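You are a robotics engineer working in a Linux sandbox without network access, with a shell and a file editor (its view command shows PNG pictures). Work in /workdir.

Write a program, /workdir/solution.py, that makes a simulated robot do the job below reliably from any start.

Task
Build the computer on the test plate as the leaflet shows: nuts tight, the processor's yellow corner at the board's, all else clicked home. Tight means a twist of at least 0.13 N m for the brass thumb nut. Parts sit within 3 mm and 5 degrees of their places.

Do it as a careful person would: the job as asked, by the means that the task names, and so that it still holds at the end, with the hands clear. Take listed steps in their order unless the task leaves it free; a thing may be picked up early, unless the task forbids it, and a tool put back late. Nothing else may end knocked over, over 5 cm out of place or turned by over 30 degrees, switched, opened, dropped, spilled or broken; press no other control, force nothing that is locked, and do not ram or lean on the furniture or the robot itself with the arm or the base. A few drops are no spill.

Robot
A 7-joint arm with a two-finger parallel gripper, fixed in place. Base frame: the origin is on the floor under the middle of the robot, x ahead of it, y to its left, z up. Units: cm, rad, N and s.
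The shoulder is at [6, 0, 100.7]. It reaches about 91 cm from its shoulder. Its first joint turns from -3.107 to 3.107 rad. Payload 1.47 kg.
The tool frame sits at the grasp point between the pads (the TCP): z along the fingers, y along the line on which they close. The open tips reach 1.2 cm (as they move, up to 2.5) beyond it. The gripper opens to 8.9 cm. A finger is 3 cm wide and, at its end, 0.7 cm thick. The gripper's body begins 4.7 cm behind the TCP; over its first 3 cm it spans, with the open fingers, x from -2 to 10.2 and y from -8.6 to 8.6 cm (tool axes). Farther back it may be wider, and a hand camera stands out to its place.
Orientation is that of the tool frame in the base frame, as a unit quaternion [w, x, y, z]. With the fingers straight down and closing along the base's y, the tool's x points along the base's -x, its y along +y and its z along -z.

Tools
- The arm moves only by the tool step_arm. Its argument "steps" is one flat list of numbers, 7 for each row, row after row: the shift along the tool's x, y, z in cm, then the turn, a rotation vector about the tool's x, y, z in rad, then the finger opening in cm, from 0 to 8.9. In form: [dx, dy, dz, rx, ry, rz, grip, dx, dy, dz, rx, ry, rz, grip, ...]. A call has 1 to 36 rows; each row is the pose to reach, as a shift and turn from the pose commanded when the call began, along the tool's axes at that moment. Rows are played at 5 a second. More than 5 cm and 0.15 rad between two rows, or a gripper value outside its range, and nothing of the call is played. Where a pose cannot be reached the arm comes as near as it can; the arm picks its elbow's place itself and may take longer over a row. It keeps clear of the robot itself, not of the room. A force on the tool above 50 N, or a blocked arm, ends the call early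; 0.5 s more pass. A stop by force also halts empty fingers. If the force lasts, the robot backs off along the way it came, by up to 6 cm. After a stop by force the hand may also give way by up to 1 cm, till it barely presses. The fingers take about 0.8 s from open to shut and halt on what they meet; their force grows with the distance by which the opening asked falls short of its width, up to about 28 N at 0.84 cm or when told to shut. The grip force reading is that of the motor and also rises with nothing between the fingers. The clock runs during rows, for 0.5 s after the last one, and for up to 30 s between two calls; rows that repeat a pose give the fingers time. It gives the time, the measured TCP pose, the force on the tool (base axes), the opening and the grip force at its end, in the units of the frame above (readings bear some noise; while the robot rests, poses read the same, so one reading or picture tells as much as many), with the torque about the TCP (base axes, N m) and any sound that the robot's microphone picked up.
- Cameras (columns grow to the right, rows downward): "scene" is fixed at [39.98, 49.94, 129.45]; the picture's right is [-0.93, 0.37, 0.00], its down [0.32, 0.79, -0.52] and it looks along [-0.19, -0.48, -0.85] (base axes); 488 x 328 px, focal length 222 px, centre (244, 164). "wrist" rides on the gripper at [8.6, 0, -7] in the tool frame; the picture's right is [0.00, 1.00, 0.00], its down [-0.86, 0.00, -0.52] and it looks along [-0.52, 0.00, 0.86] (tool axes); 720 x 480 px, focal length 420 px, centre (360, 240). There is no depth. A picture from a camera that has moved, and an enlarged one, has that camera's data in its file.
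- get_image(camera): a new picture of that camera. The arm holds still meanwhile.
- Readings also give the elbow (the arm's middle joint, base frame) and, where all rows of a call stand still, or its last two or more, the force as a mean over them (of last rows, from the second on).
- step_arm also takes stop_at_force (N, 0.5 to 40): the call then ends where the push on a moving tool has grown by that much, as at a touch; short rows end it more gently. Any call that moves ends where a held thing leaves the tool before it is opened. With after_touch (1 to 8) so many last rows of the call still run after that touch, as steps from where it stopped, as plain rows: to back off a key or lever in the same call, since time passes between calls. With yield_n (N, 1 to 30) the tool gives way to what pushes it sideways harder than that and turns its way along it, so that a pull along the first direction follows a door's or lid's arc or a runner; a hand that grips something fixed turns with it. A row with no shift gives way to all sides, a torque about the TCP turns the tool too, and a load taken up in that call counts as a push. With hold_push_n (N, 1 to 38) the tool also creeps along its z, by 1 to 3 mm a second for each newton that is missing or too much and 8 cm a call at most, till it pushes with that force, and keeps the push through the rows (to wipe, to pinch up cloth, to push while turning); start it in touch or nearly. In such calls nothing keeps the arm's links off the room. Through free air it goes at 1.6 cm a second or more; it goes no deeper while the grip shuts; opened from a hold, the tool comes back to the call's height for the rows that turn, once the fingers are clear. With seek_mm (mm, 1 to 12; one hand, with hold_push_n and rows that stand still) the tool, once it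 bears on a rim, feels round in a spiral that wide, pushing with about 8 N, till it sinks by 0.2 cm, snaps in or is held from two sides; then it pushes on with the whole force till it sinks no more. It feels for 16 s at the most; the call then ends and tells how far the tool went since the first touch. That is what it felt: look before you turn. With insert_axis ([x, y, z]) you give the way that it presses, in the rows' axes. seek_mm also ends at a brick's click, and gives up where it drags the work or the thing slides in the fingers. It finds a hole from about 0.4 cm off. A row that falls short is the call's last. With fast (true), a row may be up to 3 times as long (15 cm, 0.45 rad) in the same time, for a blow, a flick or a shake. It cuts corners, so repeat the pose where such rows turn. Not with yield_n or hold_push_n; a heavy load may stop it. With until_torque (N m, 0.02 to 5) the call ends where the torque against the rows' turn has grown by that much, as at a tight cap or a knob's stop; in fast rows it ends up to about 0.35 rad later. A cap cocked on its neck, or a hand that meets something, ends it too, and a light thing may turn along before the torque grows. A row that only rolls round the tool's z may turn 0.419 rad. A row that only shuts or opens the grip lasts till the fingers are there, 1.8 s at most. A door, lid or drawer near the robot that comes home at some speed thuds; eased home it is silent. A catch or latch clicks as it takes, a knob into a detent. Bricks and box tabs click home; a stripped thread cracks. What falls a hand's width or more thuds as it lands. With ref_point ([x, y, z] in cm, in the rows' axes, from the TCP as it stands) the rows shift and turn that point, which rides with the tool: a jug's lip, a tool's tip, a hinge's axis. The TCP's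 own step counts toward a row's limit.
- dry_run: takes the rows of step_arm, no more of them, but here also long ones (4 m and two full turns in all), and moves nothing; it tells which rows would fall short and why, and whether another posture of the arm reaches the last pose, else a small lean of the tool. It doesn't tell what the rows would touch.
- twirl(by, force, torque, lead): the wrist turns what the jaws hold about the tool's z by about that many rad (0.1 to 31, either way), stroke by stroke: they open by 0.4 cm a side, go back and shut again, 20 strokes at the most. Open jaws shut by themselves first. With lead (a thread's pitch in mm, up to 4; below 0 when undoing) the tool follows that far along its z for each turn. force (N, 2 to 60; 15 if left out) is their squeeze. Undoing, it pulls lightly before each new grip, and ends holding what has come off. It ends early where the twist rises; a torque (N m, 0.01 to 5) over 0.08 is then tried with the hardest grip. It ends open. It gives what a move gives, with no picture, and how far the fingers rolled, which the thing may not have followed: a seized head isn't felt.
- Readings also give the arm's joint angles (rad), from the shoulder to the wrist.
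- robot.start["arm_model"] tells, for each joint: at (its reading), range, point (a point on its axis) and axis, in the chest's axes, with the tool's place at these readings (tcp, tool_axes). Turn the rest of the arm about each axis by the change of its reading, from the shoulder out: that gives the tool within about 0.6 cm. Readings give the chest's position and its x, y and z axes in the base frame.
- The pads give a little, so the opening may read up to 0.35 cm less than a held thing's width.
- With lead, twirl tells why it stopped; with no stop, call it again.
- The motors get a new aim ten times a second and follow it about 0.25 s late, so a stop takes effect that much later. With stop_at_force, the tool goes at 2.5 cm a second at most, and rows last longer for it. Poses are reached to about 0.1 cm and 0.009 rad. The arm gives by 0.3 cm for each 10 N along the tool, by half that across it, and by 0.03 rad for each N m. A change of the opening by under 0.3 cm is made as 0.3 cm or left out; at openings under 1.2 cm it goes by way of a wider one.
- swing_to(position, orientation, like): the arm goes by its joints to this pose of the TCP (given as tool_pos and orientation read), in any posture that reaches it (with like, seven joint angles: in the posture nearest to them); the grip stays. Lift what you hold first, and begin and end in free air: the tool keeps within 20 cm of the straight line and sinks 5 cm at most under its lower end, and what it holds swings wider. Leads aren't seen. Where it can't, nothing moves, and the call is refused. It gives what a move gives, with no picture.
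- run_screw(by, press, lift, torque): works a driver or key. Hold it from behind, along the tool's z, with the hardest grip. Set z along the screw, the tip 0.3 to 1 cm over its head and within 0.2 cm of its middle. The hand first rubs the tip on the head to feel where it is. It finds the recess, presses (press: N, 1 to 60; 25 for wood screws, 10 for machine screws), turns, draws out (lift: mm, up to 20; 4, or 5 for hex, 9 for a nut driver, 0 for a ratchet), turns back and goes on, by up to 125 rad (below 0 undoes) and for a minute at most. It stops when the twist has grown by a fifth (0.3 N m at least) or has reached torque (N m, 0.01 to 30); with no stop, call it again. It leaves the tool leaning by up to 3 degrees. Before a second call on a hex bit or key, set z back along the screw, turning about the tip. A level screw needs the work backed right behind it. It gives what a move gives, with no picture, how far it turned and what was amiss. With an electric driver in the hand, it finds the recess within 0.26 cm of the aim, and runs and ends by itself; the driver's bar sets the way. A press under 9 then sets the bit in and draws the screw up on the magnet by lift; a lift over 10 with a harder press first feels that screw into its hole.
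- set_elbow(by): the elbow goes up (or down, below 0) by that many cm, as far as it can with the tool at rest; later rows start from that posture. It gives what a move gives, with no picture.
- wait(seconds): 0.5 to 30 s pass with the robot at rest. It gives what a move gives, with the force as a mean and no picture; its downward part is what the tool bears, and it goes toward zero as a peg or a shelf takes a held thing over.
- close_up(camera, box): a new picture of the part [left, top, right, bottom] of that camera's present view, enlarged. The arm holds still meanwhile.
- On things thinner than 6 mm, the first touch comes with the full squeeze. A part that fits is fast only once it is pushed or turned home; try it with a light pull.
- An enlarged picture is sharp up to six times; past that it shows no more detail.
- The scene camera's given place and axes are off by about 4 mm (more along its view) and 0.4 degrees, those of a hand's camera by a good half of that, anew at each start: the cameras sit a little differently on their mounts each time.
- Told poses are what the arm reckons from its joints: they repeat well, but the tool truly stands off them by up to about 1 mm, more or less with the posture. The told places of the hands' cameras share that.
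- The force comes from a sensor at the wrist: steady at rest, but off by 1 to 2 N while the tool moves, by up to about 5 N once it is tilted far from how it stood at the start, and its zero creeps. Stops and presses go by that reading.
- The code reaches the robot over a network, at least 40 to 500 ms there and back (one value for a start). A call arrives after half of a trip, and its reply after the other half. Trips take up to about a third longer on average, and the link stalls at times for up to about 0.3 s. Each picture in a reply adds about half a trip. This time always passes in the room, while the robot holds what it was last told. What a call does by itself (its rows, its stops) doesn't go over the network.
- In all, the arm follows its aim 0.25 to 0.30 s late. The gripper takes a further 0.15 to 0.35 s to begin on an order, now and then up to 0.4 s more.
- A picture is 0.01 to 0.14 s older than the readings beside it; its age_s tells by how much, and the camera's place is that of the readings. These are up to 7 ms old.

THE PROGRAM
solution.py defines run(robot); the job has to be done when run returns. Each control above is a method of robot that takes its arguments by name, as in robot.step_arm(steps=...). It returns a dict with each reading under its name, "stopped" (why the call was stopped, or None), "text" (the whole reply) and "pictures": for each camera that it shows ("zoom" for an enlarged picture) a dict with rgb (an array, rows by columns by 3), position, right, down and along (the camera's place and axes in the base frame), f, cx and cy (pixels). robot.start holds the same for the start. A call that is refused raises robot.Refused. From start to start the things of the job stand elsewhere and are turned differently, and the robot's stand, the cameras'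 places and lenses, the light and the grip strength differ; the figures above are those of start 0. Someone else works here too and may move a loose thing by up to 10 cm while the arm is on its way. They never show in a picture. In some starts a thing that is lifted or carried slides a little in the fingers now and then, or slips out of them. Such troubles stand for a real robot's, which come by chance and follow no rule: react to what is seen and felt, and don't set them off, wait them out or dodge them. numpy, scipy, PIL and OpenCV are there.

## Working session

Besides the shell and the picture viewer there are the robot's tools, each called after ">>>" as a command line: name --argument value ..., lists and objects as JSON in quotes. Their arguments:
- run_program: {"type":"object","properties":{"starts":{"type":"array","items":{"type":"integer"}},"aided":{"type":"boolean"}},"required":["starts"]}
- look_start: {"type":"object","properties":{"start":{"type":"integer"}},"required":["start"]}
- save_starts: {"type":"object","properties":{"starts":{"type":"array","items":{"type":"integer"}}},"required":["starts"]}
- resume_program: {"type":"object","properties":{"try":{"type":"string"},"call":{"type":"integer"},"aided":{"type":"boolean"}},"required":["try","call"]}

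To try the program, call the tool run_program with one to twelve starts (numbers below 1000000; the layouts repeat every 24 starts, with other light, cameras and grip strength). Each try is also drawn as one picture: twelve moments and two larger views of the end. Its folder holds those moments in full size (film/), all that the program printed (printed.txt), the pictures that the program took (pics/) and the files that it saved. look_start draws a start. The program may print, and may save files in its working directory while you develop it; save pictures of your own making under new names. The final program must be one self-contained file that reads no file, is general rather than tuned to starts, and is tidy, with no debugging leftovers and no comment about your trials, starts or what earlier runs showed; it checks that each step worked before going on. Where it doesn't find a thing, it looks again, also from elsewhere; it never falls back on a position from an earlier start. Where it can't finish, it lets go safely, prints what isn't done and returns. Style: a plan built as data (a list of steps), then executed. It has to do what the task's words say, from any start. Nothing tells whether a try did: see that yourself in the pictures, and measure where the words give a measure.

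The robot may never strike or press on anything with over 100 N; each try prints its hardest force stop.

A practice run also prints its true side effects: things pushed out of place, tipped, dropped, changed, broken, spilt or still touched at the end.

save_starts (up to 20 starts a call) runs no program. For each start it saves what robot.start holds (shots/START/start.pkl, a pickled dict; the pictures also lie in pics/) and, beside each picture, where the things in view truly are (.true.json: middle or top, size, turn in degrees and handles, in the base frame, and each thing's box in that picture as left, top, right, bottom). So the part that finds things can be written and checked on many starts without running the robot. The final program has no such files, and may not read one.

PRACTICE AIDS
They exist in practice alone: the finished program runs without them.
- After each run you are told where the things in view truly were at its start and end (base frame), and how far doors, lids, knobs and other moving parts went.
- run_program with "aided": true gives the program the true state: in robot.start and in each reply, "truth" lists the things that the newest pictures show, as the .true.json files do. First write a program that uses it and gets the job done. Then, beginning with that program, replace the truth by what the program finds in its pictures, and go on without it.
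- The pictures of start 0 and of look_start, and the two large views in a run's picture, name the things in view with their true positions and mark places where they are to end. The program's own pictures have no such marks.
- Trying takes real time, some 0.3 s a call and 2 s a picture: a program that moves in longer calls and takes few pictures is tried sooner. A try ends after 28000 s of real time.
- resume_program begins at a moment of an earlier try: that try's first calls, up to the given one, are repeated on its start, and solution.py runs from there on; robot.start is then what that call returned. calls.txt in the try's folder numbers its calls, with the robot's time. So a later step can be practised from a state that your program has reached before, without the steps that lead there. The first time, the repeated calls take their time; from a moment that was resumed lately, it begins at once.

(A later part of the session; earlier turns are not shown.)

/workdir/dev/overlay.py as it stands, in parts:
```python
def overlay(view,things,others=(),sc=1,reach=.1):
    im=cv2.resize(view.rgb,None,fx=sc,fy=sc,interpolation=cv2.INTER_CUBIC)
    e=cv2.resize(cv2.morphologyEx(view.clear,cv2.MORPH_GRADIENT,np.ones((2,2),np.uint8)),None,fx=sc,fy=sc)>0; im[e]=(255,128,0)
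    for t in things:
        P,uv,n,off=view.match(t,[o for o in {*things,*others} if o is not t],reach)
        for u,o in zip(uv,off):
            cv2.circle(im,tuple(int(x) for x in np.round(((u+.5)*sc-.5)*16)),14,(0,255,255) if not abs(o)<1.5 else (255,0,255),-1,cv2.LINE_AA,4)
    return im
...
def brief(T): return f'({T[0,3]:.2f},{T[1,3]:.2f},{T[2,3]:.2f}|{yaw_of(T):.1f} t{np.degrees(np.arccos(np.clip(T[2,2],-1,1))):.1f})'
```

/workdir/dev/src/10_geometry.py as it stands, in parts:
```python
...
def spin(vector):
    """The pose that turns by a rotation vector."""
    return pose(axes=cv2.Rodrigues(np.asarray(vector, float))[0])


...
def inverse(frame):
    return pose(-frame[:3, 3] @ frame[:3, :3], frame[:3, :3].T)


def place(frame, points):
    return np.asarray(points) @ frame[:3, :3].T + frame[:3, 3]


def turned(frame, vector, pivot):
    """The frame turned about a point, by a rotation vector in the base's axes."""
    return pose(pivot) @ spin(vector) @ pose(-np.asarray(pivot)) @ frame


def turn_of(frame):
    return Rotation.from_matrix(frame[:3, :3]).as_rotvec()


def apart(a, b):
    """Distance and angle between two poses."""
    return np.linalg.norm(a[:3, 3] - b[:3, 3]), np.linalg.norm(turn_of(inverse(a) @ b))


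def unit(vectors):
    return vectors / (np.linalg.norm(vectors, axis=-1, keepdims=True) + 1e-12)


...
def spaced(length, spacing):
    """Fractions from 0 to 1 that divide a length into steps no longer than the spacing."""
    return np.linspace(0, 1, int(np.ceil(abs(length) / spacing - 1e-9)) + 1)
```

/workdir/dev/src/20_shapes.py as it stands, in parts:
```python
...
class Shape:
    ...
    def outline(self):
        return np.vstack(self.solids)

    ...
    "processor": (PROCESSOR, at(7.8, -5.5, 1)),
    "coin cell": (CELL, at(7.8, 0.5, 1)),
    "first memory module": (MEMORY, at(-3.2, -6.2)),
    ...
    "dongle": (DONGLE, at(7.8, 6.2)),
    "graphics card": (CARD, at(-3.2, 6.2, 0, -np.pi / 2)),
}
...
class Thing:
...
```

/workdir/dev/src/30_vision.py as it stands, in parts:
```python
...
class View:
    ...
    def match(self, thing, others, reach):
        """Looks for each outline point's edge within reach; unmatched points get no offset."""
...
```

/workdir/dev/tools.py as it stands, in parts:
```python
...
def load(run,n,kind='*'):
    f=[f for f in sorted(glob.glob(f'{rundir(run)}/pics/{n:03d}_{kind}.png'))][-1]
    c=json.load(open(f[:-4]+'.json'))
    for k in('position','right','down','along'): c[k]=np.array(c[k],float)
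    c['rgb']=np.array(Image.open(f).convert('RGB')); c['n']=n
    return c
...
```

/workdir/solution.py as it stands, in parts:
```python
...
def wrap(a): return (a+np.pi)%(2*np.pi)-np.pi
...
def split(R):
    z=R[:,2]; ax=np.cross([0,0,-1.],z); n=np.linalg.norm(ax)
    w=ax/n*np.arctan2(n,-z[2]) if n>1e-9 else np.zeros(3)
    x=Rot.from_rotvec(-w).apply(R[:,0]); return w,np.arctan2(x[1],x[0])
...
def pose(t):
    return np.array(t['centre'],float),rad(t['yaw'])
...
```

```bash
cd /workdir/dev; cat lib.py overlay.py t_detect.py data.py tools.py mont.py; cat kin0.py p0.py
```

```text
"""loads src/*.py into one namespace for offline tests"""
import glob,sys,time
from data import *
for f in sorted(glob.glob('/workdir/dev/src/*.py')): exec(compile(open(f).read(),f,'exec'))
def trace(*a,**k): pass
def show(*a,**k): pass
exec(open('/workdir/dev/overlay.py').read())
def overlay(view,things,others=(),sc=1,reach=.1):
    im=cv2.resize(view.rgb,None,fx=sc,fy=sc,interpolation=cv2.INTER_CUBIC)
    e=cv2.resize(cv2.morphologyEx(view.clear,cv2.MORPH_GRADIENT,np.ones((2,2),np.uint8)),None,fx=sc,fy=sc)>0; im[e]=(255,128,0)
    for t in things:
        P,uv,n,off=view.match(t,[o for o in {*things,*others} if o is not t],reach)
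        for u,o in zip(uv,off):
            cv2.circle(im,tuple(int(x) for x in np.round(((u+.5)*sc-.5)*16)),14,(0,255,255) if not abs(o)<1.5 else (255,0,255),-1,cv2.LINE_AA,4)
    return im
def yaw_of(T): return np.degrees(np.arctan2(T[1,0],T[0,0]))
def brief(T): return f'({T[0,3]:.2f},{T[1,3]:.2f},{T[2,3]:.2f}|{yaw_of(T):.1f} t{np.degrees(np.arccos(np.clip(T[2,2],-1,1))):.1f})'
from lib import *
KINDS={'plate':(PLATE,'test plate',74,1),'board':(BOARD,'motherboard',76.5,1),'holder':(STOCKED_HOLDER,None,74,1),'nut':(NUT,'brass thumb nut',74,4),'sink':(SINK,'heat sink',74,1),'fan':(FAN,'processor fan',74,1),'module':(MODULE,'yellow power module',74,1)}
kinds=sys.argv[1].split(',') if sys.argv[1]!='all' else list(KINDS)
for s in ([int(a) for a in sys.argv[2:]] or SETS):
    L=data(s); m=np.eye(4); V=[View(d['pic'],0,m) for d in L if d['tag']=='survey']; T=truths(L); o=f'{s}'; th=[]
    for k in kinds:
        sh,name,z,n=KINDS[k]; t0=time.time(); H=detect(sh,V,lambda p:z); o+=f' | {k} {time.time()-t0:.1f}s'
        for q,t in H[:n+1]:
            c=place(t.pose,(sh.outline.min(0)+sh.outline.max(0))/2) if name else place(t.pose,(7.8,-5.5,1))
            e=min([np.hypot(*(np.array(x['centre'])-c)[:2]) for x in T if x['name']==(name or 'processor')]+[99])
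            o+=f' {q:.2f}/{e:.1f}'
        th+=[t for q,t in H[:n]]
    print(o,flush=True)
save('a',[overlay(v,th) for v in V[:4]])
from tools import *
import pickle
SETS={int(f.split('start')[1].split('/')[0]):f for f in sorted(glob.glob('/workdir/runs/01[67]_*/data.pkl'))}
def data(s): return pickle.load(open(SETS[s],'rb'))
def truths(L):
    T={}
    for d in L:
        for t in d['truth']: T[(t['name'],tuple(t['centre']))]=t
    return list(T.values())
import numpy as np, json, glob, cv2
from PIL import Image
from scipy.spatial.transform import Rotation as Rot
np.set_printoptions(precision=3, suppress=True, linewidth=160)
def rundir(run): return sorted(glob.glob(f'/workdir/runs/{run}*'))[-1]
def load(run,n,kind='*'):
    f=[f for f in sorted(glob.glob(f'{rundir(run)}/pics/{n:03d}_{kind}.png'))][-1]
    c=json.load(open(f[:-4]+'.json'))
    for k in('position','right','down','along'): c[k]=np.array(c[k],float)
    c['rgb']=np.array(Image.open(f).convert('RGB')); c['n']=n
    return c
def nums(run,kind='*'): return sorted(set(int(f.split('/')[-1].split('_')[0]) for f in glob.glob(f'{rundir(run)}/pics/*_{kind}.png')))
def camR(c):
    M=np.array([c['right'],c['down'],c['along']]).T
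    u,s,v=np.linalg.svd(M); return u@v
def save(name,ims,cols=2):
    if not isinstance(ims,list): ims=[ims]
    h=max(i.shape[0] for i in ims); w=max(i.shape[1] for i in ims); cols=min(cols,len(ims))
    M=np.zeros((h*((len(ims)+cols-1)//cols),w*cols,3),np.uint8)
    for k,i in enumerate(ims):
        if i.ndim==2: i=np.dstack([i]*3)
        M[h*(k//cols):h*(k//cols)+i.shape[0],w*(k%cols):w*(k%cols)+i.shape[1]]=np.clip(i,0,255)
    Image.fromarray(M).save(f'/workdir/view/{name}.png')
import sys,glob
from PIL import Image, ImageDraw
# usage: mont.py rundir out cols scale n1 n2 ...
run,out,cols,sc=sys.argv[1],sys.argv[2],int(sys.argv[3]),float(sys.argv[4])
run=sorted(glob.glob(f'/workdir/runs/{run}*'))[-1]
fs=[]
for a in sys.argv[5:]:
    if '-' in a:
        lo,hi=map(int,a.split('-')); ns=range(lo,hi+1)
    else: ns=[int(a)]
    for n in ns: fs+=sorted(glob.glob(f'{run}/pics/{n:03d}_*.png'))
w,h=int(720*sc),int(480*sc)
M=Image.new('RGB',(w*cols,h*((len(fs)+cols-1)//cols)))
for i,f in enumerate(fs):
    im=Image.open(f).convert('RGB'); im.thumbnail((w,h),Image.LANCZOS) if sc<=1 else None
    if sc>1: im=im.resize((int(im.width*sc),int(im.height*sc)),Image.LANCZOS)
    ImageDraw.Draw(im).text((3,3),f.split('/')[-1][:-4],fill=(255,255,0)); M.paste(im,(w*(i%cols),h*(i//cols)))
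M.save(f'/workdir/view/{out}.png'); print(len(fs),M.size)
class Kin:
    def __init__(s,start):
        m=start['arm_model']; s.at=np.array(m['at']); s.lim=np.array(m['range']); s.pt=np.array(m['point'])+[0,0,100.7]
        s.ax=np.array(m['axis']); s.ax/=np.linalg.norm(s.ax,axis=1,keepdims=True); s.tcp=np.array(m['tcp'])+[0,0,100.7]; s.R=np.array(m['tool_axes']).T
    def fk(s,q):
        Rs=Rot.from_rotvec(s.ax*(q-s.at)[:,None]).as_matrix(); R=np.eye(3); t=np.zeros(3); P=[];A=[]
        for k in range(7):
            P.append(R@s.pt[k]+t); A.append(R@s.ax[k]); t=t+R@(s.pt[k]-Rs[k]@s.pt[k]); R=R@Rs[k]
        return R@s.tcp+t,R@s.R,np.array(P),np.array(A)
    def ik(s,p,R):
        a=az(p-24.7*R[:,2]); w,psi=split(R)
        q=np.array([a,.4,0,1.6,0,.6,np.clip(wrap(a-psi),-2.9,2.9)]); W=np.array([0,0,1,0,1,0,0.])
        for it in range(60):
            x,Rx_,P,A=s.fk(q); e=np.r_[(p-x)/20,Rot.from_matrix(R@Rx_.T).as_rotvec()]
            J=np.r_[np.cross(A,x-P).T/20,A.T]
            d=np.linalg.solve(J.T@J*1e4+np.diag(W+.3),J.T@e*1e4-W*q)
            q=np.clip(q+d*min(1,.4/abs(d).max()),s.lim[:,0]+.03,s.lim[:,1]-.03)
            if abs(d).max()<2e-3: break
        return q,np.linalg.norm(e)
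def swing(A,K,p,R):
    q,e=K.ik(np.array(p,float),R); t=A.last['time']
    A.last=A.r.swing_to(position=[float(x) for x in p],orientation=Rq(R),like=[float(x) for x in q])
    A.p,A.R=np.array(p,float),R

def view(A,K,target,dist,psi,th,zooms=(),size=8):
    R=hand(psi,th); p=np.array(target)-R@np.array([-0.517,0,0.856])*dist-R@np.array([8.6,0,-7])
    swing(A,K,p,R); c=A.r.get_image(camera='wrist')['pictures']['wrist']
    for z in zooms: A.zoom(c,z,size)
TIP=lambda g:np.interp(g,[0,1.2,2,3,4,5.5,7,8.9],[2.42,2.51,2.51,2.47,2.38,2.18,1.83,1.19])
def say(tag,r):
    ex=[l for l in r['text'].split('\n') if not l.startswith(('chest','elbow','joint','time','tool_pos','orient','ft_','wrist_','finger_','grasp_','mean'))]
    print(tag,'t',r['time'],np.array(r['tool_pos']),'F',r.get('mean force',r['ft_force']),'T',r['wrist_torque'],'g',r['finger_gap'],r['grasp_force'],r['stopped'],ex)
def pose(t):
    return np.array(t['centre'],float),rad(t['yaw'])
def tcp_for(low,R,g):
    """TCP such that the lowest finger corner's line is at point low (xy = centre of the contact)"""
    z=R[:,2]; x=R[:,0]; s=-np.sign(x[2]) if abs(x[2])>.12 else 0
    return np.array(low)-z*TIP(g)-x*1.5*s+np.array([0,0,(1.5*abs(x[2]) if s==0 else 0)])
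def fix(A,n=1):
    for k in range(n):
        e=A.p-np.array(A.last['tool_pos']); p=A.p.copy(); 
        if np.linalg.norm(e)>.02: A.move(p+e,hold=1); A.p=p
def show(A,names):
    r=A.r.get_image(camera='wrist')
    for t in r['truth']:
        if any(n in t['name'] for n in names): print('   ',t['name'],t['centre'],t.get('yaw'),t.get('tilt'),t.get('foot_top_z'))
    return r
def say(tag,r):
    ex=[l for l in r['text'].split('\n') if not l.startswith(('chest','elbow','joint','time','tool_pos','orient','ft_','wrist_','finger_','grasp_','mean'))]
    print(tag,'t',r['time'],np.array(r['tool_pos']),'F',r.get('mean force',r['ft_force']),'T',r['wrist_torque'],'g',r['finger_gap'],r['grasp_force'],[e[:200] for e in ex])
def still(A,n=3,**kw):
    A.last=A.r.step_arm(steps=[0,0,0,0,0,0,A.grip]*n,**kw); 
    if kw: A.sync()
    return A.last
def one(A,name,near=None):
    r=A.r.get_image(camera='wrist'); L=[t for t in r['truth'] if name in t['name']]
    if not L: print('   no',name); return
    t=min(L,key=lambda t:np.linalg.norm(np.array(t['centre'])-(A.p if near is None else near)))
    print('   ',t['name'],t['centre'],t.get('yaw'),t.get('tilt'),t.get('foot_top_z')); return t
```

View /workdir/start0/pics/000_scene.png

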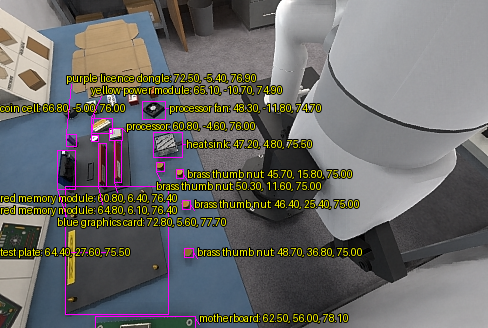

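View /workdir/start0/pics/000_wrist.png

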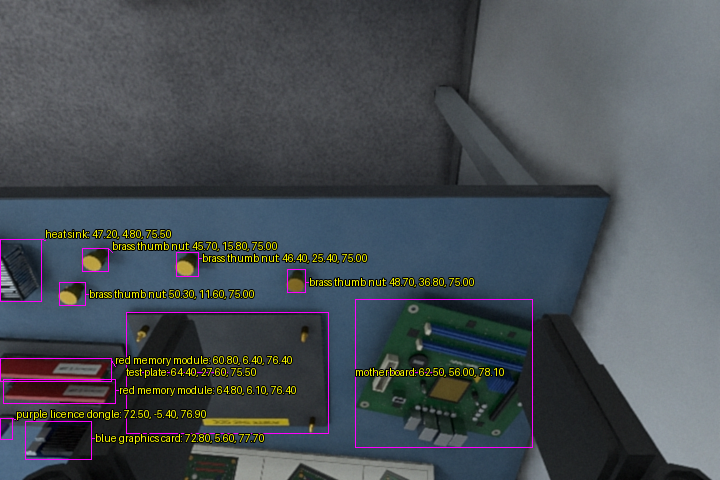

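```bash
cd /workdir/dev; cat base0.py; python3 t_detect.py nut,sink,fan 58
```

```text
import numpy as np, os, sys, pickle, json, time
from scipy.spatial.transform import Rotation as Rot, Slerp
np.set_printoptions(precision=3, suppress=True, linewidth=160)
def qR(q): return Rot.from_quat([q[1],q[2],q[3],q[0]]).as_matrix()
def Rq(R):
    q=Rot.from_matrix(R).as_quat(); return [float(q[3]),float(q[0]),float(q[1]),float(q[2])]
def Rz(a): return Rot.from_rotvec([0,0,a]).as_matrix()
def Ry(a): return Rot.from_rotvec([0,a,0]).as_matrix()
def Rx(a): return Rot.from_rotvec([a,0,0]).as_matrix()
def wrap(a): return (a+np.pi)%(2*np.pi)-np.pi
D0=np.diag([1.,-1,-1]); SH=np.array([6,0,100.7]); rad=np.radians
def hand(psi,th=0): return Rz(psi)@Ry(-th)@D0
def az(p): return np.arctan2(p[1],p[0]-6)
def stretch(p,R):
    z=R[:,2]; v=p-24.68*z-SH; a=v@z
    return np.hypot(np.linalg.norm(v-a*z)-7.6,a)
def split(R):
    z=R[:,2]; ax=np.cross([0,0,-1.],z); n=np.linalg.norm(ax)
    w=ax/n*np.arctan2(n,-z[2]) if n>1e-9 else np.zeros(3)
    x=Rot.from_rotvec(-w).apply(R[:,0]); return w,np.arctan2(x[1],x[0])
def short(r):
    return ' | '.join(l for l in r['text'].split('\n') if not l.startswith(('chest','elbow','joints allow')))
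class Arm:
    def __init__(s,robot):
        s.r=robot; s.last=robot.start; s.grip=8.9
        if 'tool_pos' not in s.last: s.last=robot.wait(seconds=0.5)
        s.sync()
    def sync(s):
        s.p=np.array(s.last['tool_pos'],float); s.R=qR(s.last['orientation'])
    def play(s,path,**kw):
        for k in range(0,len(path),36):
            rows=[]
            for p,R in path[k:k+36]: rows+=list(s.R.T@(p-s.p))+list(Rot.from_matrix(s.R.T@R).as_rotvec())+[s.grip]
            s.last=s.r.step_arm(steps=[float(x) for x in rows],**kw)
            if s.last['stopped'] or np.linalg.norm(np.array(s.last['tool_pos'])-p)>1.5:
                s.sync(); return s.last
            s.p,s.R=p,R
        return s.last
    def move(s,p,R=None,grip=None,step=4.0,turn=0.13,hold=0,**kw):
        p=np.array(p,float); R=s.R if R is None else R
        if grip is not None: s.grip=grip
        w0,a0=split(s.R); w1,a1=split(R)
        j=s.last['joint angles']
        u=az(s.p)-j[6]; a0=u+wrap(a0-u); a1=az(p)+wrap(a1-az(p))
        n=int(max(1,np.ceil(np.linalg.norm(p-s.p)/step),np.ceil((np.linalg.norm(w1-w0)+abs(a1-a0))/turn)))
        path=[(s.p+(p-s.p)*t,Rot.from_rotvec(w0+(w1-w0)*t).as_matrix()@hand(a0+(a1-a0)*t)) for t in np.arange(1,n+1)/n]
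        return s.play(path+path[-1:]*hold,**kw)
    def look(s,target,dist,psi=0.,th=0.543,grip=None,zoom=None,off=0.):
        R=hand(psi,th)
        along=R@Ry(-off)@np.array([-0.517,0,0.856])
        cam=np.array(target)-along*dist
        p=cam-R@np.array([8.6,0,-7])
        print('look',p,round(stretch(p,R),1))
        s.move(p,R,grip=grip,hold=1)
        r=s.r.get_image(camera='wrist')
        if zoom: r=s.zoom(r['pictures']['wrist'],target,zoom)
        return r
    def zoom(s,c,target,size):
        d=np.array(target)-c['position']; z=d@c['along']
        u=c['cx']+c['f']*(d@c['right'])/z; v=c['cy']+c['f']*(d@c['down'])/z
        h=max(40,c['f']*size/z/2); w=1.5*h
        u=np.clip(u,w,720-w); v=np.clip(v,h,480-h)
        return s.r.close_up(camera='wrist',box=[int(u-w),int(v-h),int(u+w),int(v+h)])
def truth(r,name,k=0):
    return [t for t in r['truth'] if t['name']==name][k]
58 | nut 0.5s 0.87/0.4 0.79/0.4 0.63/0.5 0.44/12.7 0.42/11.7 | sink 1.9s 0.32/53.1 0.30/74.4 | fan 1.8s 0.31/73.4 0.31/75.4
```

View /workdir/view/a.png

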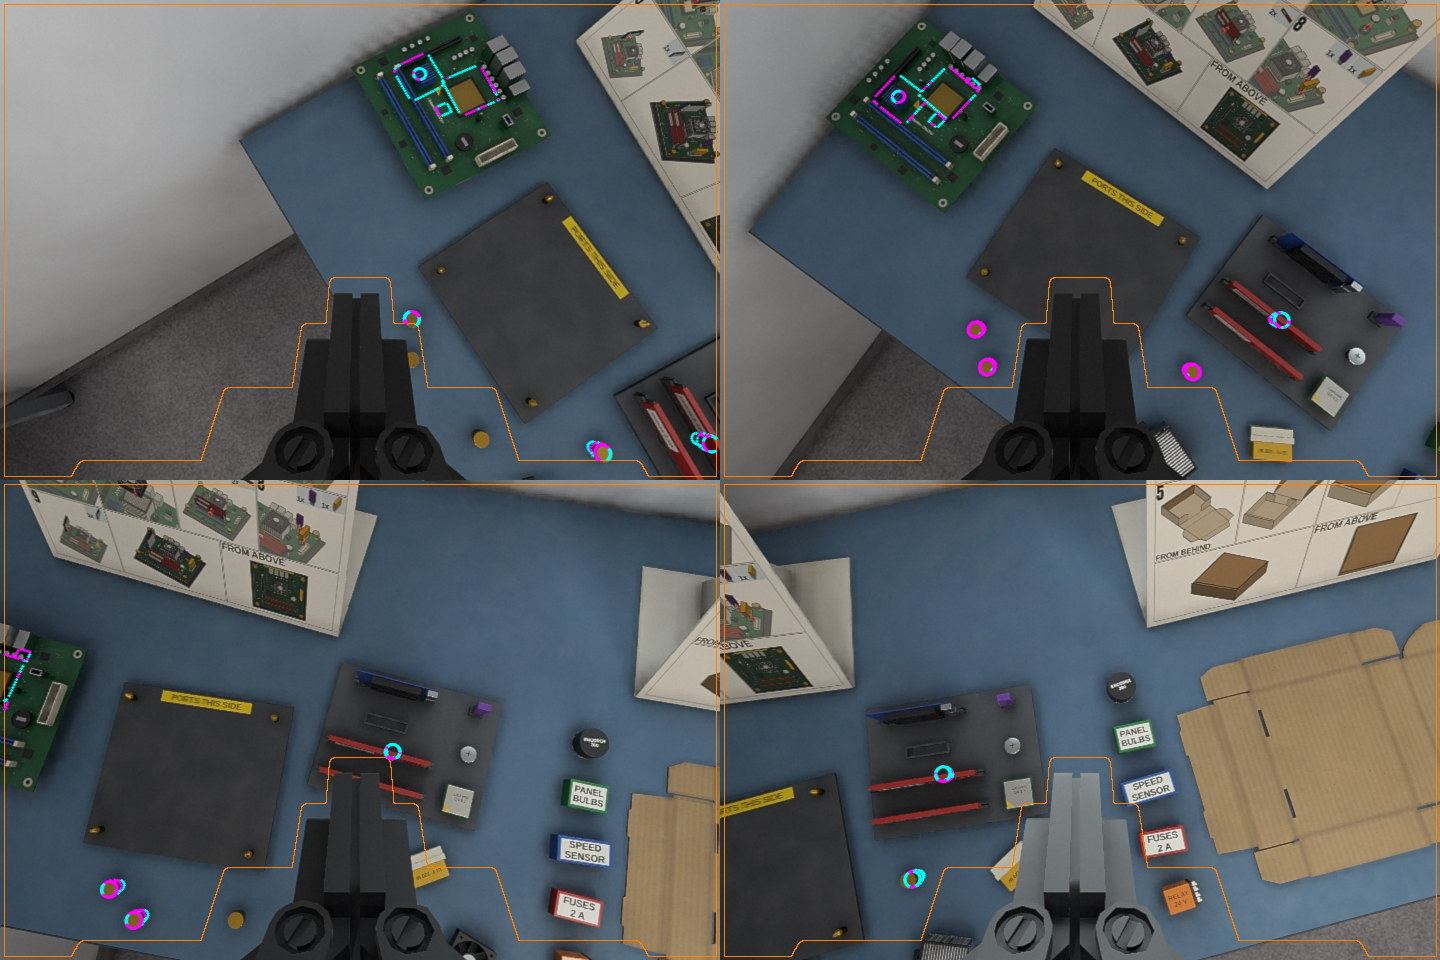

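```bash
cd /workdir; cat dev/p3.py | head -60; ls runs; grep -n "twirl\|heard" runs/011_start10/printed.txt | head -10 | cut -c1-420; tail -5 runs/011_start10/calls.txt | cut -c1-200
```

```text
B=np.array([51.25,29.95,76.16]); YB=rad(-89.3)
def put(A,K,name,src,ys,zlow,width,cross,dst,zd,push=20,yd=YB,gap=1.0,high=0):
    """src xy, part yaw ys, tip height zlow; cross: azimuth of tool x in the part frame; dst board xy; zd = rise of the part from pick to seat"""
    print('==',name)
    R=hand(ys+cross); T=np.array([*src,zlow+TIP(width)]); A.grip=width+gap; still(A,2)
    swing(A,K,T+[0,0,8],R); A.move(T+[0,0,.6],step=2,hold=1); fix(A); say('down',A.move(T,step=.3,stop_at_force=4,hold=1))
    say('grip',A.move(A.p,grip=0,hold=3)); say('lift',A.move(A.p+[0,0,2],step=.5,hold=2)); A.move(A.p+[0,0,6])
    s=B+Rz(YB)@[*dst,0]; T=np.array([s[0],s[1],T[2]+zd]); R=hand(yd+cross)
    A.move(T+[0,0,7],R,hold=1); A.move(T+[0,0,1.5+high],hold=1); fix(A); t=one(A,name); print(s)
    c=A.r.get_image(camera='wrist')['pictures']['wrist']; A.zoom(c,s+[0,0,1],7)
    say('touch',A.move(T-[0,0,.3],step=.25,stop_at_force=3)); print('    above seat',A.p[2]-T[2]); one(A,name)
    if push:
        say('push',still(A,8,hold_push_n=push,seek_mm=3)); print('    above seat',A.p[2]-T[2]); one(A,name)
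    A.move(A.p+[0,0,push*.03],hold=1)
    say('open',A.move(A.p,grip=width+gap,hold=2)); A.move(A.p+[0,0,5],hold=1); t=one(A,name)
    c=A.r.get_image(camera='wrist')['pictures']['wrist']; A.zoom(c,s+[0,0,1],7)
    return t
def press(A,name,t,f):
    A.grip=0; A.move([*t['centre'][:2],t['foot_top_z'][1]+3.2],hold=3); A.move(A.p-[0,0,1.5],step=.3,stop_at_force=3)
    z=A.p[2]
    say('press',A.move(A.p-[0,0,2],step=.1,stop_at_force=f)); print(A.p[2]-z); A.move(A.p+[0,0,6],step=1); one(A,name)
def run(robot):
    A=Arm(robot); K=Kin(pickle.load(open('/workdir/shots/10/start.pkl','rb')))
    A.move(A.p,grip=3,hold=2); A.move(A.p+[0,0,8])
    H=np.array([59.9,3.4,74.8]); YH=rad(-94.8); h=lambda x,y:(H+Rz(YH)@[x,y,0])[:2]
    t=put(A,K,'processor',h(7.8,-5.5),YH,75.8+.13,3.25,np.pi/2,(.5,2),76.16+.36-75.8,push=0)
    t=put(A,K,'coin',h(7.8,.5),YH,75.8+.01,2.0,np.pi/2,(6,-1.3),76.16+.40-75.8,push=0); press(A,'coin',t,25)
    t=put(A,K,'heat',(36.5,8.9),rad(70),74+1.8,5.6,0,(.5,2),76.16+.8-74,yd=YB+np.pi,high=.5,push=25)
    t=put(A,K,'fan',(35.6,-7.7),rad(-21),74+.5,5,0,(.5,2),t['foot_top_z'][1]-74,yd=YB+np.pi/2,push=25)
    t=put(A,K,'red',h(-3.2,-2.2),YH,74.8+2.0,.6,np.pi,(0,-4.3),76.16+.2-74.8,push=30)
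    t=put(A,K,'purple',h(7.8,6.2),YH,74.8+2.8,.9,np.pi,(6.2,4.8),76.16+.2-74.8,push=25)
    t=put(A,K,'blue',h(-3.2,6.2-.42),YH,74.8+4,1.0,np.pi,(-7.2+.42,1.2),76.16+.2-74.8,push=30,yd=YB+np.pi/2)
    view(A,K,B,30,0,.5)
002_start1
004_start0
005_start11
006_start11
007_start10
008_start10
008_start21
008_start6
009_start10
010_start10
011_start10
012_start10
013_start10
014_start10
016_start58
016_start59
017_start48
017_start49
017_start50
017_start52
017_start54
017_start55
017_start56
017_start61
017_start64
017_start65
017_start69
017_start71
16:twirl t 311.7 [42.94 20.23 80.02] F [-0.17, -0.21, 0.32] T [0.04, -0.02, -0.01] g 2.8 0.0 ['fingers rolled: 17.977', 'strokes: 7']
18:twirl t 371.8 [42.88 20.16 79.84] F [-0.09, -0.11, 0.43] T [0.02, -0.01, 0.0] g 2.8 0.0 ['fingers rolled: 15.533', 'strokes: 6']
20:twirl t 405.8 [42.95 20.25 79.82] F [-0.25, -0.16, 0.69] T [0.03, -0.03, 0.0] g 2.8 0.0 ['fingers rolled: 4.503', 'strokes: 4', 'stopped: the twist at the wrist rose to the torque asked for']
92 414.7 s step_arm
93 416.1 s step_arm
94 417.5 s step_arm
95 418.9 s step_arm
96 419.0 s get_image
```

```bash
cd /workdir/dev; cat > src/40_arm.py <<'EOF'

# ------------------------------------------------------------------ the arm

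SHOULDER = np.array([6, 0, 100.7])
WRIST, REACH = 24.68, 64.8  # from the TCP back to the wrist; from the shoulder to the wrist
GIVE_ALONG, GIVE_ACROSS = 0.03, 0.015  # cm for each newton


class Trouble(Exception):
    """Something did not go as planned."""


def hand(heading, tilt=0.0):
    """The fingers down and the camera toward the heading; then the fingers tilted that way."""
    return at(yaw=heading) @ spin(-Y * tilt) @ spin(X * np.pi)


def bearing(points):
    offsets = np.asarray(points) - SHOULDER
    return np.arctan2(offsets[..., 1], offsets[..., 0])


def stretch(tools):
    """How far the arm has to stretch for these tool poses."""
    axes = tools[..., :3, 2]
    wrists = tools[..., :3, 3] - WRIST * axes - SHOULDER
    along = (wrists * axes).sum(axis=-1)
    return np.hypot(np.linalg.norm(wrists - along[..., None] * axes, axis=-1) - 7.6, along)


def to_polar(tools):
    """Radius, bearing, height, lean (two components) and roll of tool poses, seen from the shoulder."""
    x, z, position = tools[..., :3, 0], tools[..., :3, 2], tools[..., :3, 3]
    turn = bearing(position)
    level_x = x + x[..., 2:] / (1 - z[..., 2:] + 1e-9) * (z - Z)
    lean, toward = np.arccos(np.clip(-z[..., 2], -1, 1)), np.arctan2(z[..., 1], z[..., 0]) - turn
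    return np.stack([np.linalg.norm((position - SHOULDER)[..., :2], axis=-1), turn, position[..., 2],
                     lean * np.sin(toward), -lean * np.cos(toward),
                     wrap(np.arctan2(level_x[..., 1], level_x[..., 0]) - turn)], axis=-1)


def from_polar(rows):
    radius, turn, height, lean_x, lean_y, roll = np.transpose(rows)
    tools = np.tile(np.eye(4), (len(rows), 1, 1))
    turns = [np.outer(turn, Z), np.outer(lean_x, X) + np.outer(lean_y, Y), np.outer(roll, Z), X * np.pi]
    first, second, third, last = (Rotation.from_rotvec(vectors).as_matrix() for vectors in turns)
    tools[:, :3, :3] = first @ second @ third @ last
    tools[:, :3, 3] = np.c_[SHOULDER[0] + radius * np.cos(turn), radius * np.sin(turn), height]
    return tools


def strain(tools):
    """How awkward these tool poses are for the arm; infinite where it cannot take them."""
    radius, _, _, lean_x, lean_y, roll = np.moveaxis(to_polar(tools), -1, 0)
    lean, reach = np.hypot(lean_x, lean_y), stretch(tools)
    near = np.linalg.norm((tools[..., :3, 3] - WRIST * tools[..., :3, 2] - SHOULDER)[..., :2], axis=-1)
    cost = (0.15 * np.maximum(reach - 61, 0) ** 2 + 0.1 * roll ** 2 + 4 * lean ** 2 + 4 * lean_x ** 2
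            + 0.05 * np.maximum(28 - near, 0) ** 2)
    return np.where((reach < REACH) & (near > 19) & (lean < 1.05) & (abs(roll) < 2.8 - 0.6 * lean), cost, np.inf)


def pulled_in(tool):
    """The tool pose, moved toward the shoulder until it is in easy reach."""
    while stretch(tool) > REACH - 0.7:
        tool = pose(0.3 * unit((SHOULDER - tool[:3, 3]) * (1, 1, 0))) @ tool
    return tool


class Arm:
    """The robot's controls, in terms of tool poses."""

    def __init__(self, robot):
        self.robot, self.snaps = robot, 0
        self.read(robot.start)
        self.grip = min(self.gap, 8.9)

    def read(self, reply):
        self.pose = pose(reply["tool_pos"], Rotation.from_quat(np.roll(reply["orientation"], -1)).as_matrix())
        self.gap, self.joints, self.stopped = reply["finger_gap"], reply["joint angles"], reply.get("stopped")
        self.force = np.array(reply.get("mean force", reply["ft_force"]))
        self.torque = np.array(reply["wrist_torque"])
        self.snaps += sum(line.count("snap") + line.count("click")
                          for line in reply.get("text", "").splitlines() if line.startswith("heard"))

    @property
    def polar(self):
        row = to_polar(self.pose)
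        row[5] = wrap(row[5] + self.joints[6]) - self.joints[6]
        return row

    def rows(self, moves, **options):
        """Plays shifts and turns from the present pose, given in the base's axes."""
        local = (np.reshape(moves, (-1, 2, 3)) @ self.pose[:3, :3]).reshape(-1, 6)
        self.read(self.robot.step_arm(steps=np.c_[local, np.full(len(local), self.grip)].ravel().tolist(), **options))

    def play(self, tools, **options):
        for first in range(0, len(tools), 20):
            self.rows([np.r_[tool[:3, 3] - self.pose[:3, 3], turn_of(tool @ inverse(self.pose))]
                       for tool in tools[first:first + 20]], **options)
            if self.stopped:
                return
            if apart(self.pose, tools[first:first + 20][-1])[0] > 1.5:
                self.stopped = "it fell short"
                return

    def follow(self, path, pace):
        """Moves along rows of polar coordinates, at so many cm a row, easing in and out."""
        tools = from_polar(path)
        lengths = [max(distance / pace, angle / min(0.13, pace / 25))
                   for distance, angle in map(apart, tools[:-1], tools[1:])]
        progress = np.cumsum([0, *lengths])
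        speeds = np.minimum.accumulate(np.ones(int(progress[-1]) + 3))
        speeds[[0, -1]], speeds[[1, -2]] = 0.3, 0.7
        marks = np.cumsum(speeds) / speeds.sum() * progress[-1]
        self.play(from_polar(np.transpose([np.interp(marks, progress, column) for column in path.T])))
        if self.stopped:
            raise Trouble(f"the arm was stopped on its way: {self.stopped}")

    def glide(self, goal, pace=1.0, **options):
        """Moves straight to a pose near by."""
        distance, angle = apart(self.pose, goal)
        start, turn = self.pose, turn_of(goal @ inverse(self.pose))
        self.play([pose(share * (goal - start)[:3, 3]) @ turned(start, share * turn, start[:3, 3])
                   for share in [*spaced(max(distance / pace, angle / 0.08), 1)[1:], 1]], **options)

    def settle(self, goal):
        """Glides to a pose and takes out what is left of the error."""
        for _ in range(3):
            distance, angle = apart(self.pose, goal)
            if distance < 0.02 and angle < 0.004:
                return
            self.glide(goal)
            if self.stopped:
                raise Trouble(f"the arm was stopped: {self.stopped}")

    def probe(self, shift, force, pace=0.15):
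        """Moves by this shift at the most; tells whether a push of this force stopped it."""
        self.glide(pose(shift) @ self.pose, pace, stop_at_force=force)
        return bool(self.stopped)

    def rest(self, rows=2, **options):
        self.rows(np.zeros((rows, 6)), **options)

    def set_grip(self, opening):
        if opening != self.grip:
            self.grip = opening
            self.rest()

    def square_up(self):
        """Brings the elbow back over the arm where it has drifted aside."""
        if abs(self.joints[2]) > 0.35:
            _, turn, _, _, _, roll = self.polar
            try:
                self.read(self.robot.swing_to(
                    position=self.pose[:3, 3].tolist(), like=[turn, 0.4, 0, 1.6, 0, 0.7, -roll],
                    orientation=np.roll(Rotation.from_matrix(self.pose[:3, :3]).as_quat(), 1).tolist()))
            except self.robot.Refused:
                pass
EOF
cat > wrap.py <<'EOF'

# ================= DEV WRAPPER =================
import pickle, time, traceback
np.set_printoptions(precision=2, suppress=True, linewidth=200)
class Proxy:
    def __init__(s, robot):
        s.r=robot; s.n=CALL0; s.Refused=robot.Refused; s.start=robot.start; s.t=0; s.truth={}; s.last=None; s.pics=0
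        if 'tool_pos' not in s.start: s.start=robot.wait(seconds=.5); s.n+=1
    def __getattr__(s, name):
        def call(**kw):
            r=getattr(s.r,name)(**kw); s.n+=1; s.t=r.get('time',s.t); s.last=r
            if name=='get_image': s.seen=r.get('truth',[]); s.pics+=1
            else:
                ex=[l[:160] for l in r['text'].split('\n') if l and not l.startswith(('chest','elbow','joint','time','tool_pos','orient','ft_','wrist_','finger_','grasp_','mean'))]
                o={k:v for k,v in kw.items() if k not in('steps','position','orientation','like')}
                CALLS.write(f"{s.n} {s.t} {name} n={len(kw.get('steps',[]))//7} {o} p={r['tool_pos']} F={r.get('mean force',r['ft_force'])} T={r['wrist_torque']} g={r['finger_gap']}/{r['grasp_force']} q={np.array(r['joint angles'])} {ex}\n"); CALLS.flush()
                if any(('heard' in e or 'short' in e or 'left' in e) for e in ex): trace('   !',[e[:110] for e in ex])
            return r
        return call
def trace(*a):
    LOG.write(f'[{PX.n} {PX.t:.0f}] '+' '.join(f'{x:.3f}' if isinstance(x,(float,np.floating)) else brief(x) if getattr(x,'shape',0)==(4,4) else str(x) for x in a)+'\n'); LOG.flush()
TRUE={'plate':'test plate','board':'motherboard','nut':'thumb nut','processor':'processor','cell':'coin cell','sink':'heat sink','fan':'processor fan','memory':'memory','dongle':'dongle','power':'power module','card':'graphics'}
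def truth_of(t):
    k=[v for k,v in TRUE.items() if k in t.name]
    c=place(t.pose,(t.shape.outline.min(0)+t.shape.outline.max(0))/2)
    L=[x for x in getattr(PX,'seen',[]) if k and (x['name'].endswith(k[-1]) or k[-1] in('memory','graphics') and k[-1] in x['name'])]
    if not L: return ''
    x=min(L,key=lambda x:np.linalg.norm(np.array(x['centre'])-c))
    return f" true-est={np.array(x['centre'])-c} yaw={x.get('yaw')} tilt={x.get('tilt')}"
def show(tag,view,things,others=()):
    cv2.imwrite(f'v{PX.n:04d}_{tag}.jpg',overlay(view,things,others)[...,::-1],[cv2.IMWRITE_JPEG_QUALITY,88])
    for t in things: trace('   see',tag,t.name,t.pose,truth_of(t))
def keep(job):
    S=dict(level=job.bench.level,mount=job.bench.mount,clutter=job.bench.clutter.astype(np.float16),done=job.done,grip=job.arm.grip,
           things=[(t.name,[k for k,v in globals().items() if v is t.shape][0],t.pose,t.host.name if isinstance(t.host,Thing) else None) for t in job.bench.things.values()])
    import gzip; pickle.dump(S,gzip.open(f'state{PX.n:04d}.pkl','wb',1)); trace('STATE',PX.n,len(job.done))
def restore(job,path):
    import gzip; S=pickle.load(gzip.open(path)); b=job.bench; b.level=S['level']; b.mount[:]=S['mount']; b.clutter=S['clutter'].astype(np.float32); job.done=S['done']; job.arm.grip=S['grip']
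    for n,sh,p,h in S['things']: b.things[n]=Thing(n,globals()[sh],p)
    for n,sh,p,h in S['things']:
        if h: b.things[n].put_on(b.things[h])
real_run=globals().get('run')
def run(robot):
    global PX,LOG,CALLS
    LOG=open('log.txt','w'); CALLS=open('mycalls.txt','w'); PX=Proxy(robot); t0=time.process_time()
    try: main(PX)
    except Exception: trace(traceback.format_exc()); print(traceback.format_exc()[-700:])
    trace('END cpu',time.process_time()-t0,'pics',PX.pics); print('end',PX.t)
def main(robot): real_run(robot)
EOF
cat > build.py <<'EOF'
"""build.py final | dev [extra.py] [resume=RUN:CALL]"""
import sys,glob,re
src=''.join(open(f).read() for f in sorted(glob.glob('/workdir/dev/src/*.py')))
if sys.argv[1]=='final':
    out=''.join(l for l in src.splitlines(True) if not re.match(r'\s*(trace|show|keep)\(',l))
else:
    out=src+open('/workdir/dev/overlay.py').read()+'CALL0=0\n'+open('/workdir/dev/wrap.py').read()
    for a in sys.argv[2:]:
        if a.startswith('resume='):
            run,call=a[7:].split(':'); d=sorted(glob.glob(f'/workdir/runs/{run}*'))[-1]
            out+=f'CALL0={call}\nSTATE="{d}/state{int(call):04d}.pkl"\ndef main(robot):\n    job=Job(robot); restore(job,STATE); job.carry_out()\n'
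        else: out+=open('/workdir/dev/'+a).read()
compile(out,'s','exec'); open('/workdir/solution.py','w').write(out); print(len(out.splitlines()),'lines')
EOF
cat > x1.py <<'EOF'
def main(robot):
    A=Arm(robot); A.grip=2
    def go(T): A.follow(np.linspace(A.polar,to_polar(T),20),3.5)
    go(pose((51,30,95))@hand(.5)); trace(list(PX.last['pictures']) if 'pictures' in PX.last else None)
    for th,side in [(0,0),(3,0),(6,0),(10,0),(20,0),(30,0),(45,0),(55,0),(-5,0),(-10,0),(-20,0),(-30,0),(0,8),(0,-8),(0,0)]:
        H=hand(.5,np.radians(th))@spin(X*np.radians(side)); T=pose(np.array([53,31,76.3])-2.5*H[:3,2])@H
        go(pose(Z*3)@T); e0=apart(A.pose,pose(Z*3)@T); n=PX.n; A.settle(T); e=apart(A.pose,T); n=PX.n-n
        hit=A.probe(-Z*2,3); A.rest(3)
        print(th,side,hit,'h %.3f'%(A.pose[2,3]-74.95),'F',A.force,'e0 %.2f %.3f e %.3f %.3f'%(*e0,*e),n,'gap',A.gap,'tilt %.1f'%np.degrees(np.arccos(-A.pose[2,2])))
        A.glide(pose(Z*3)@A.pose)
EOF
python3 build.py dev x1.py
```

```text
861 lines
```

>>> run_program --starts '[10]' --aided true

```text
start 10: the program ran to its end; ended at 161 s after 107 calls; force stops 0; side effects: none; picture: runs/018_start10/film.png
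truly, at the start (base frame, cm): test plate middle [51.3, 30.0, 75.5], turned -89.0 degrees; motherboard middle [56.0, 57.6, 78.1], turned -94.0 degrees; processor middle [53.8, -3.9, 76.0], turned -95.0 degrees; brass thumb nut middle [36.3, 35.9, 75.0], turned -144.0 degrees; brass thumb nut middle [33.5, 32.0, 75.0], turned -98.0 degrees; brass thumb nut middle [35.5, 20.1, 75.0], turned -39.0 degrees; brass thumb nut middle [46.9, 11.2, 75.0], turned 87.0 degrees; coin cell middle [59.7, -4.4, 76.0], turned -95.0 degrees; heat sink middle [36.5, 8.9, 75.5], turned 70.0 degrees; processor fan middle [35.6, -7.7, 74.7], turned -21.0 degrees; red memory module middle [54.0, 7.2, 76.4], turned -95.0 degrees; red memory module middle [58.0, 6.8, 76.4], turned -95.0 degrees; yellow power module middle [45.2, -1.4, 74.6], turned 29.0 degrees; purple licence dongle middle [65.4, -4.9, 76.9], turned -95.0 degrees; blue graphics card middle [66.0, 6.1, 77.7], turned 175.0 degrees; relay middle [37.1, -19.9, 75.1], turned -87.0 degrees
truly, at the end (base frame, cm): test plate middle [51.3, 30.0, 75.5], turned -89.0 degrees; motherboard middle [56.0, 57.6, 78.1], turned -94.0 degrees; processor middle [53.8, -3.9, 76.0], turned -95.0 degrees; brass thumb nut middle [36.3, 35.9, 75.0], turned -144.0 degrees; brass thumb nut middle [33.5, 32.0, 75.0], turned -98.0 degrees; brass thumb nut middle [35.5, 20.1, 75.0], turned -39.0 degrees; brass thumb nut middle [46.9, 11.2, 75.0], turned 87.0 degrees; heat sink middle [36.5, 8.9, 75.5], turned 70.0 degrees; processor fan middle [35.6, -7.7, 74.7], turned -21.0 degrees; red memory module middle [54.0, 7.2, 76.4], turned -95.0 degrees; red memory module middle [58.0, 6.8, 76.4], turned -95.0 degrees; yellow power module middle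 [45.2, -1.4, 74.6], turned 29.0 degrees; blue graphics card middle [66.0, 6.1, 77.7], turned 175.0 degrees; parts holder middle [59.9, 3.4, 75.3], turned -95.0 degrees; leaflet middle [84.7, 34.6, 87.3], turned -97.0 degrees
0 0 True h 2.390 F [-0.33 -0.33  0.57] e0 0.09 0.003 e 0.082 0.011 3 gap 2.03 tilt 0.3
3 0 True h 2.460 F [0.05 0.01 0.41] e0 0.05 0.005 e 0.033 0.006 3 gap 2.03 tilt 2.8
6 0 True h 2.510 F [-0.27 -0.21  0.5 ] e0 0.02 0.003 e 0.064 0.002 3 gap 2.03 tilt 6.1
10 0 True h 2.590 F [-0.07 -0.47  0.63] e0 0.06 0.005 e 0.094 0.005 3 gap 2.03 tilt 10.0
20 0 True h 2.750 F [-0.35 -0.49  0.66] e0 0.07 0.007 e 0.070 0.010 3 gap 2.03 tilt 20.3
30 0 True h 2.800 F [-0.46 -0.56  0.75] e0 0.05 0.011 e 0.057 0.007 3 gap 2.03 tilt 30.1
45 0 True h 2.710 F [-0.39 -0.71  0.87] e0 0.09 0.003 e 0.068 0.002 3 gap 2.03 tilt 44.9
55 0 True h 2.510 F [-0.39 -0.56  0.76] e0 0.12 0.008 e 0.065 0.006 3 gap 2.03 tilt 55.3
-5 0 True h 2.490 F [-0.18 -0.24  0.69] e0 0.04 0.004 e 0.048 0.009 3 gap 2.03 tilt 4.6
-10 0 True h 2.580 F [ 0.22 -0.05  0.59] e0 0.03 0.009 e 0.053 0.009 3 gap 2.03 tilt 9.6
-20 0 True h 2.730 F [-0.02  0.4   0.5 ] e0 0.06 0.004 e 0.131 0.004 3 gap 2.03 tilt 20.3
-30 0 True h 2.790 F [0.18 0.57 0.4 ] e0 0.13 0.007 e 0.067 0.006 3 gap 2.03 tilt 29.8
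0 8 True h 2.560 F [0.07 0.02 0.67] e0 0.12 0.009 e 0.071 0.007 3 gap 2.03 tilt 7.9
0 -8 True h 2.570 F [-0.12 -0.06  0.92] e0 0.01 0.006 e 0.026 0.010 3 gap 2.03 tilt 8.1
0 0 True h 2.380 F [ 0.07 -0.08  0.56] e0 0.08 0.008 e 0.083 0.006 3 gap 2.03 tilt 0.4
end 160.9
```

```bash
cd /workdir/runs/018_start10; sed -n 1,24p mycalls.txt | cut -c1-175; cat log.txt | head -3
```

```text
1 4.6 step_arm n=20 {} p=[50.77, 14.13, 99.65] F=[0.3, -0.2, -0.2] T=[0.04, 0.05, 0.0] g=2.03/0.0 q=[-1.29 -0.34  1.44  1.97  0.36  1.24  0.78] []
2 7.4 step_arm n=11 {} p=[51.07, 29.91, 94.93] F=[-0.1, -0.3, 0.0] T=[0.04, 0.0, 0.0] g=2.03/0.0 q=[-1.69 -0.43  2.13  1.75  0.39  1.19 -0.17] []
3 9.2 step_arm n=6 {} p=[53.06, 31.01, 81.73] F=[0.0, -0.2, 0.4] T=[0.02, 0.01, -0.01] g=2.03/0.1 q=[-1.84 -0.68  2.3   1.8   0.62  0.94 -0.31] []
4 10.6 step_arm n=4 {} p=[53.01, 31.05, 78.84] F=[0.1, 0.0, -0.1] T=[0.0, 0.02, -0.01] g=2.03/0.1 q=[-1.86 -0.73  2.33  1.81  0.67  0.9  -0.34] []
5 11.6 step_arm n=2 {} p=[53.01, 31.06, 78.86] F=[0.0, 0.1, -0.1] T=[-0.02, 0.0, -0.01] g=2.03/0.1 q=[-1.86 -0.73  2.33  1.81  0.67  0.89 -0.34] []
6 12.6 step_arm n=2 {} p=[52.96, 30.94, 78.76] F=[-0.1, -0.1, 0.1] T=[0.01, -0.02, -0.01] g=2.03/0.0 q=[-1.87 -0.73  2.33  1.81  0.67  0.9  -0.35] []
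7 15.6 step_arm n=15 {'stop_at_force': 3} p=[52.97, 30.95, 77.34] F=[-0.7, -0.3, 0.8] T=[0.03, -0.06, 0.01] g=2.03/0.1 q=[-1.88 -0.76  2.35  1.81  0.69  0.88 -0.36] ["stopped 
8 16.9 step_arm n=3 {} p=[52.98, 30.95, 77.34] F=[-0.33, -0.33, 0.57] T=[0.06, -0.06, 0.01] g=2.03/0.0 q=[-1.88 -0.76  2.35  1.8   0.69  0.88 -0.36] []
9 18.2 step_arm n=4 {} p=[52.94, 30.91, 80.32] F=[0.0, -0.1, 0.2] T=[0.02, 0.0, 0.0] g=2.03/0.0 q=[-1.84 -0.71  2.3   1.8   0.65  0.93 -0.34] []
10 19.4 step_arm n=3 {} p=[52.93, 30.93, 81.81] F=[0.0, -0.5, -0.2] T=[0.06, 0.0, -0.02] g=2.03/0.1 q=[-1.79 -0.66  2.27  1.86  0.65  0.87 -0.34] []
11 21.1 step_arm n=5 {} p=[52.88, 30.95, 78.76] F=[-0.1, -0.1, 0.1] T=[0.01, 0.0, 0.01] g=2.03/0.1 q=[-1.82 -0.72  2.31  1.87  0.71  0.83 -0.38] []
12 22.1 step_arm n=2 {} p=[52.88, 30.94, 78.78] F=[-0.1, -0.2, 0.2] T=[0.04, -0.02, 0.0] g=2.03/0.0 q=[-1.82 -0.71  2.31  1.88  0.71  0.81 -0.37] []
13 23.1 step_arm n=2 {} p=[52.88, 30.97, 78.8] F=[0.0, -0.2, 0.0] T=[0.03, 0.0, 0.0] g=2.03/0.1 q=[-1.82 -0.72  2.31  1.87  0.71  0.83 -0.38] []
14 26.2 step_arm n=15 {'stop_at_force': 3} p=[52.93, 30.99, 77.41] F=[-0.2, -0.1, 0.8] T=[0.04, 0.0, -0.01] g=2.03/0.0 q=[-1.84 -0.74  2.33  1.86  0.74  0.81 -0.39] ["stopped 
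15 27.4 step_arm n=3 {} p=[52.92, 30.97, 77.41] F=[0.05, 0.01, 0.41] T=[0.06, 0.01, 0.0] g=2.03/0.1 q=[-1.84 -0.74  2.33  1.86  0.74  0.81 -0.39] []
16 28.8 step_arm n=4 {} p=[52.88, 30.98, 80.4] F=[-0.2, -0.3, -0.1] T=[0.06, -0.02, -0.01] g=2.03/0.1 q=[-1.8  -0.69  2.27  1.86  0.69  0.86 -0.37] []
17 30.0 step_arm n=3 {} p=[52.75, 30.88, 81.78] F=[-0.1, -0.5, 0.3] T=[0.08, -0.01, -0.01] g=2.03/0.1 q=[-1.75 -0.64  2.24  1.93  0.7   0.8  -0.37] []
18 31.4 step_arm n=4 {} p=[52.8, 30.83, 78.83] F=[-0.2, 0.1, 0.4] T=[0.0, 0.0, -0.01] g=2.03/0.0 q=[-1.78 -0.7   2.29  1.93  0.76  0.75 -0.41] []
19 32.4 step_arm n=2 {} p=[52.8, 30.86, 78.71] F=[0.0, -0.1, 0.4] T=[0.02, 0.02, 0.0] g=2.03/0.0 q=[-1.78 -0.7   2.29  1.93  0.75  0.74 -0.4 ] []
20 33.4 step_arm n=2 {} p=[52.73, 30.91, 78.82] F=[-0.1, -0.2, 0.1] T=[0.03, 0.01, -0.01] g=2.03/0.1 q=[-1.78 -0.7   2.29  1.93  0.76  0.75 -0.41] []
21 36.3 step_arm n=15 {'stop_at_force': 3} p=[52.77, 30.89, 77.46] F=[-0.2, -0.2, 0.7] T=[0.03, 0.02, 0.01] g=2.03/0.0 q=[-1.8  -0.72  2.31  1.93  0.79  0.73 -0.43] ["stopped 
22 37.5 step_arm n=3 {} p=[52.78, 30.89, 77.46] F=[-0.27, -0.21, 0.5] T=[0.05, 0.01, 0.01] g=2.03/0.1 q=[-1.8  -0.72  2.31  1.93  0.79  0.73 -0.43] []
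23 38.9 step_arm n=4 {} p=[52.73, 30.9, 80.44] F=[-0.2, -0.2, -0.1] T=[0.03, -0.02, -0.01] g=2.03/0.0 q=[-1.75 -0.67  2.25  1.93  0.73  0.78 -0.39] []
24 40.1 step_arm n=3 {} p=[52.62, 30.84, 81.79] F=[0.3, -0.6, 0.4] T=[0.08, 0.08, 0.01] g=2.03/0.0 q=[-1.7  -0.62  2.22  2.    0.74  0.69 -0.41] []
[2 7] []
[107 161] END cpu 0.307 pics 0
```

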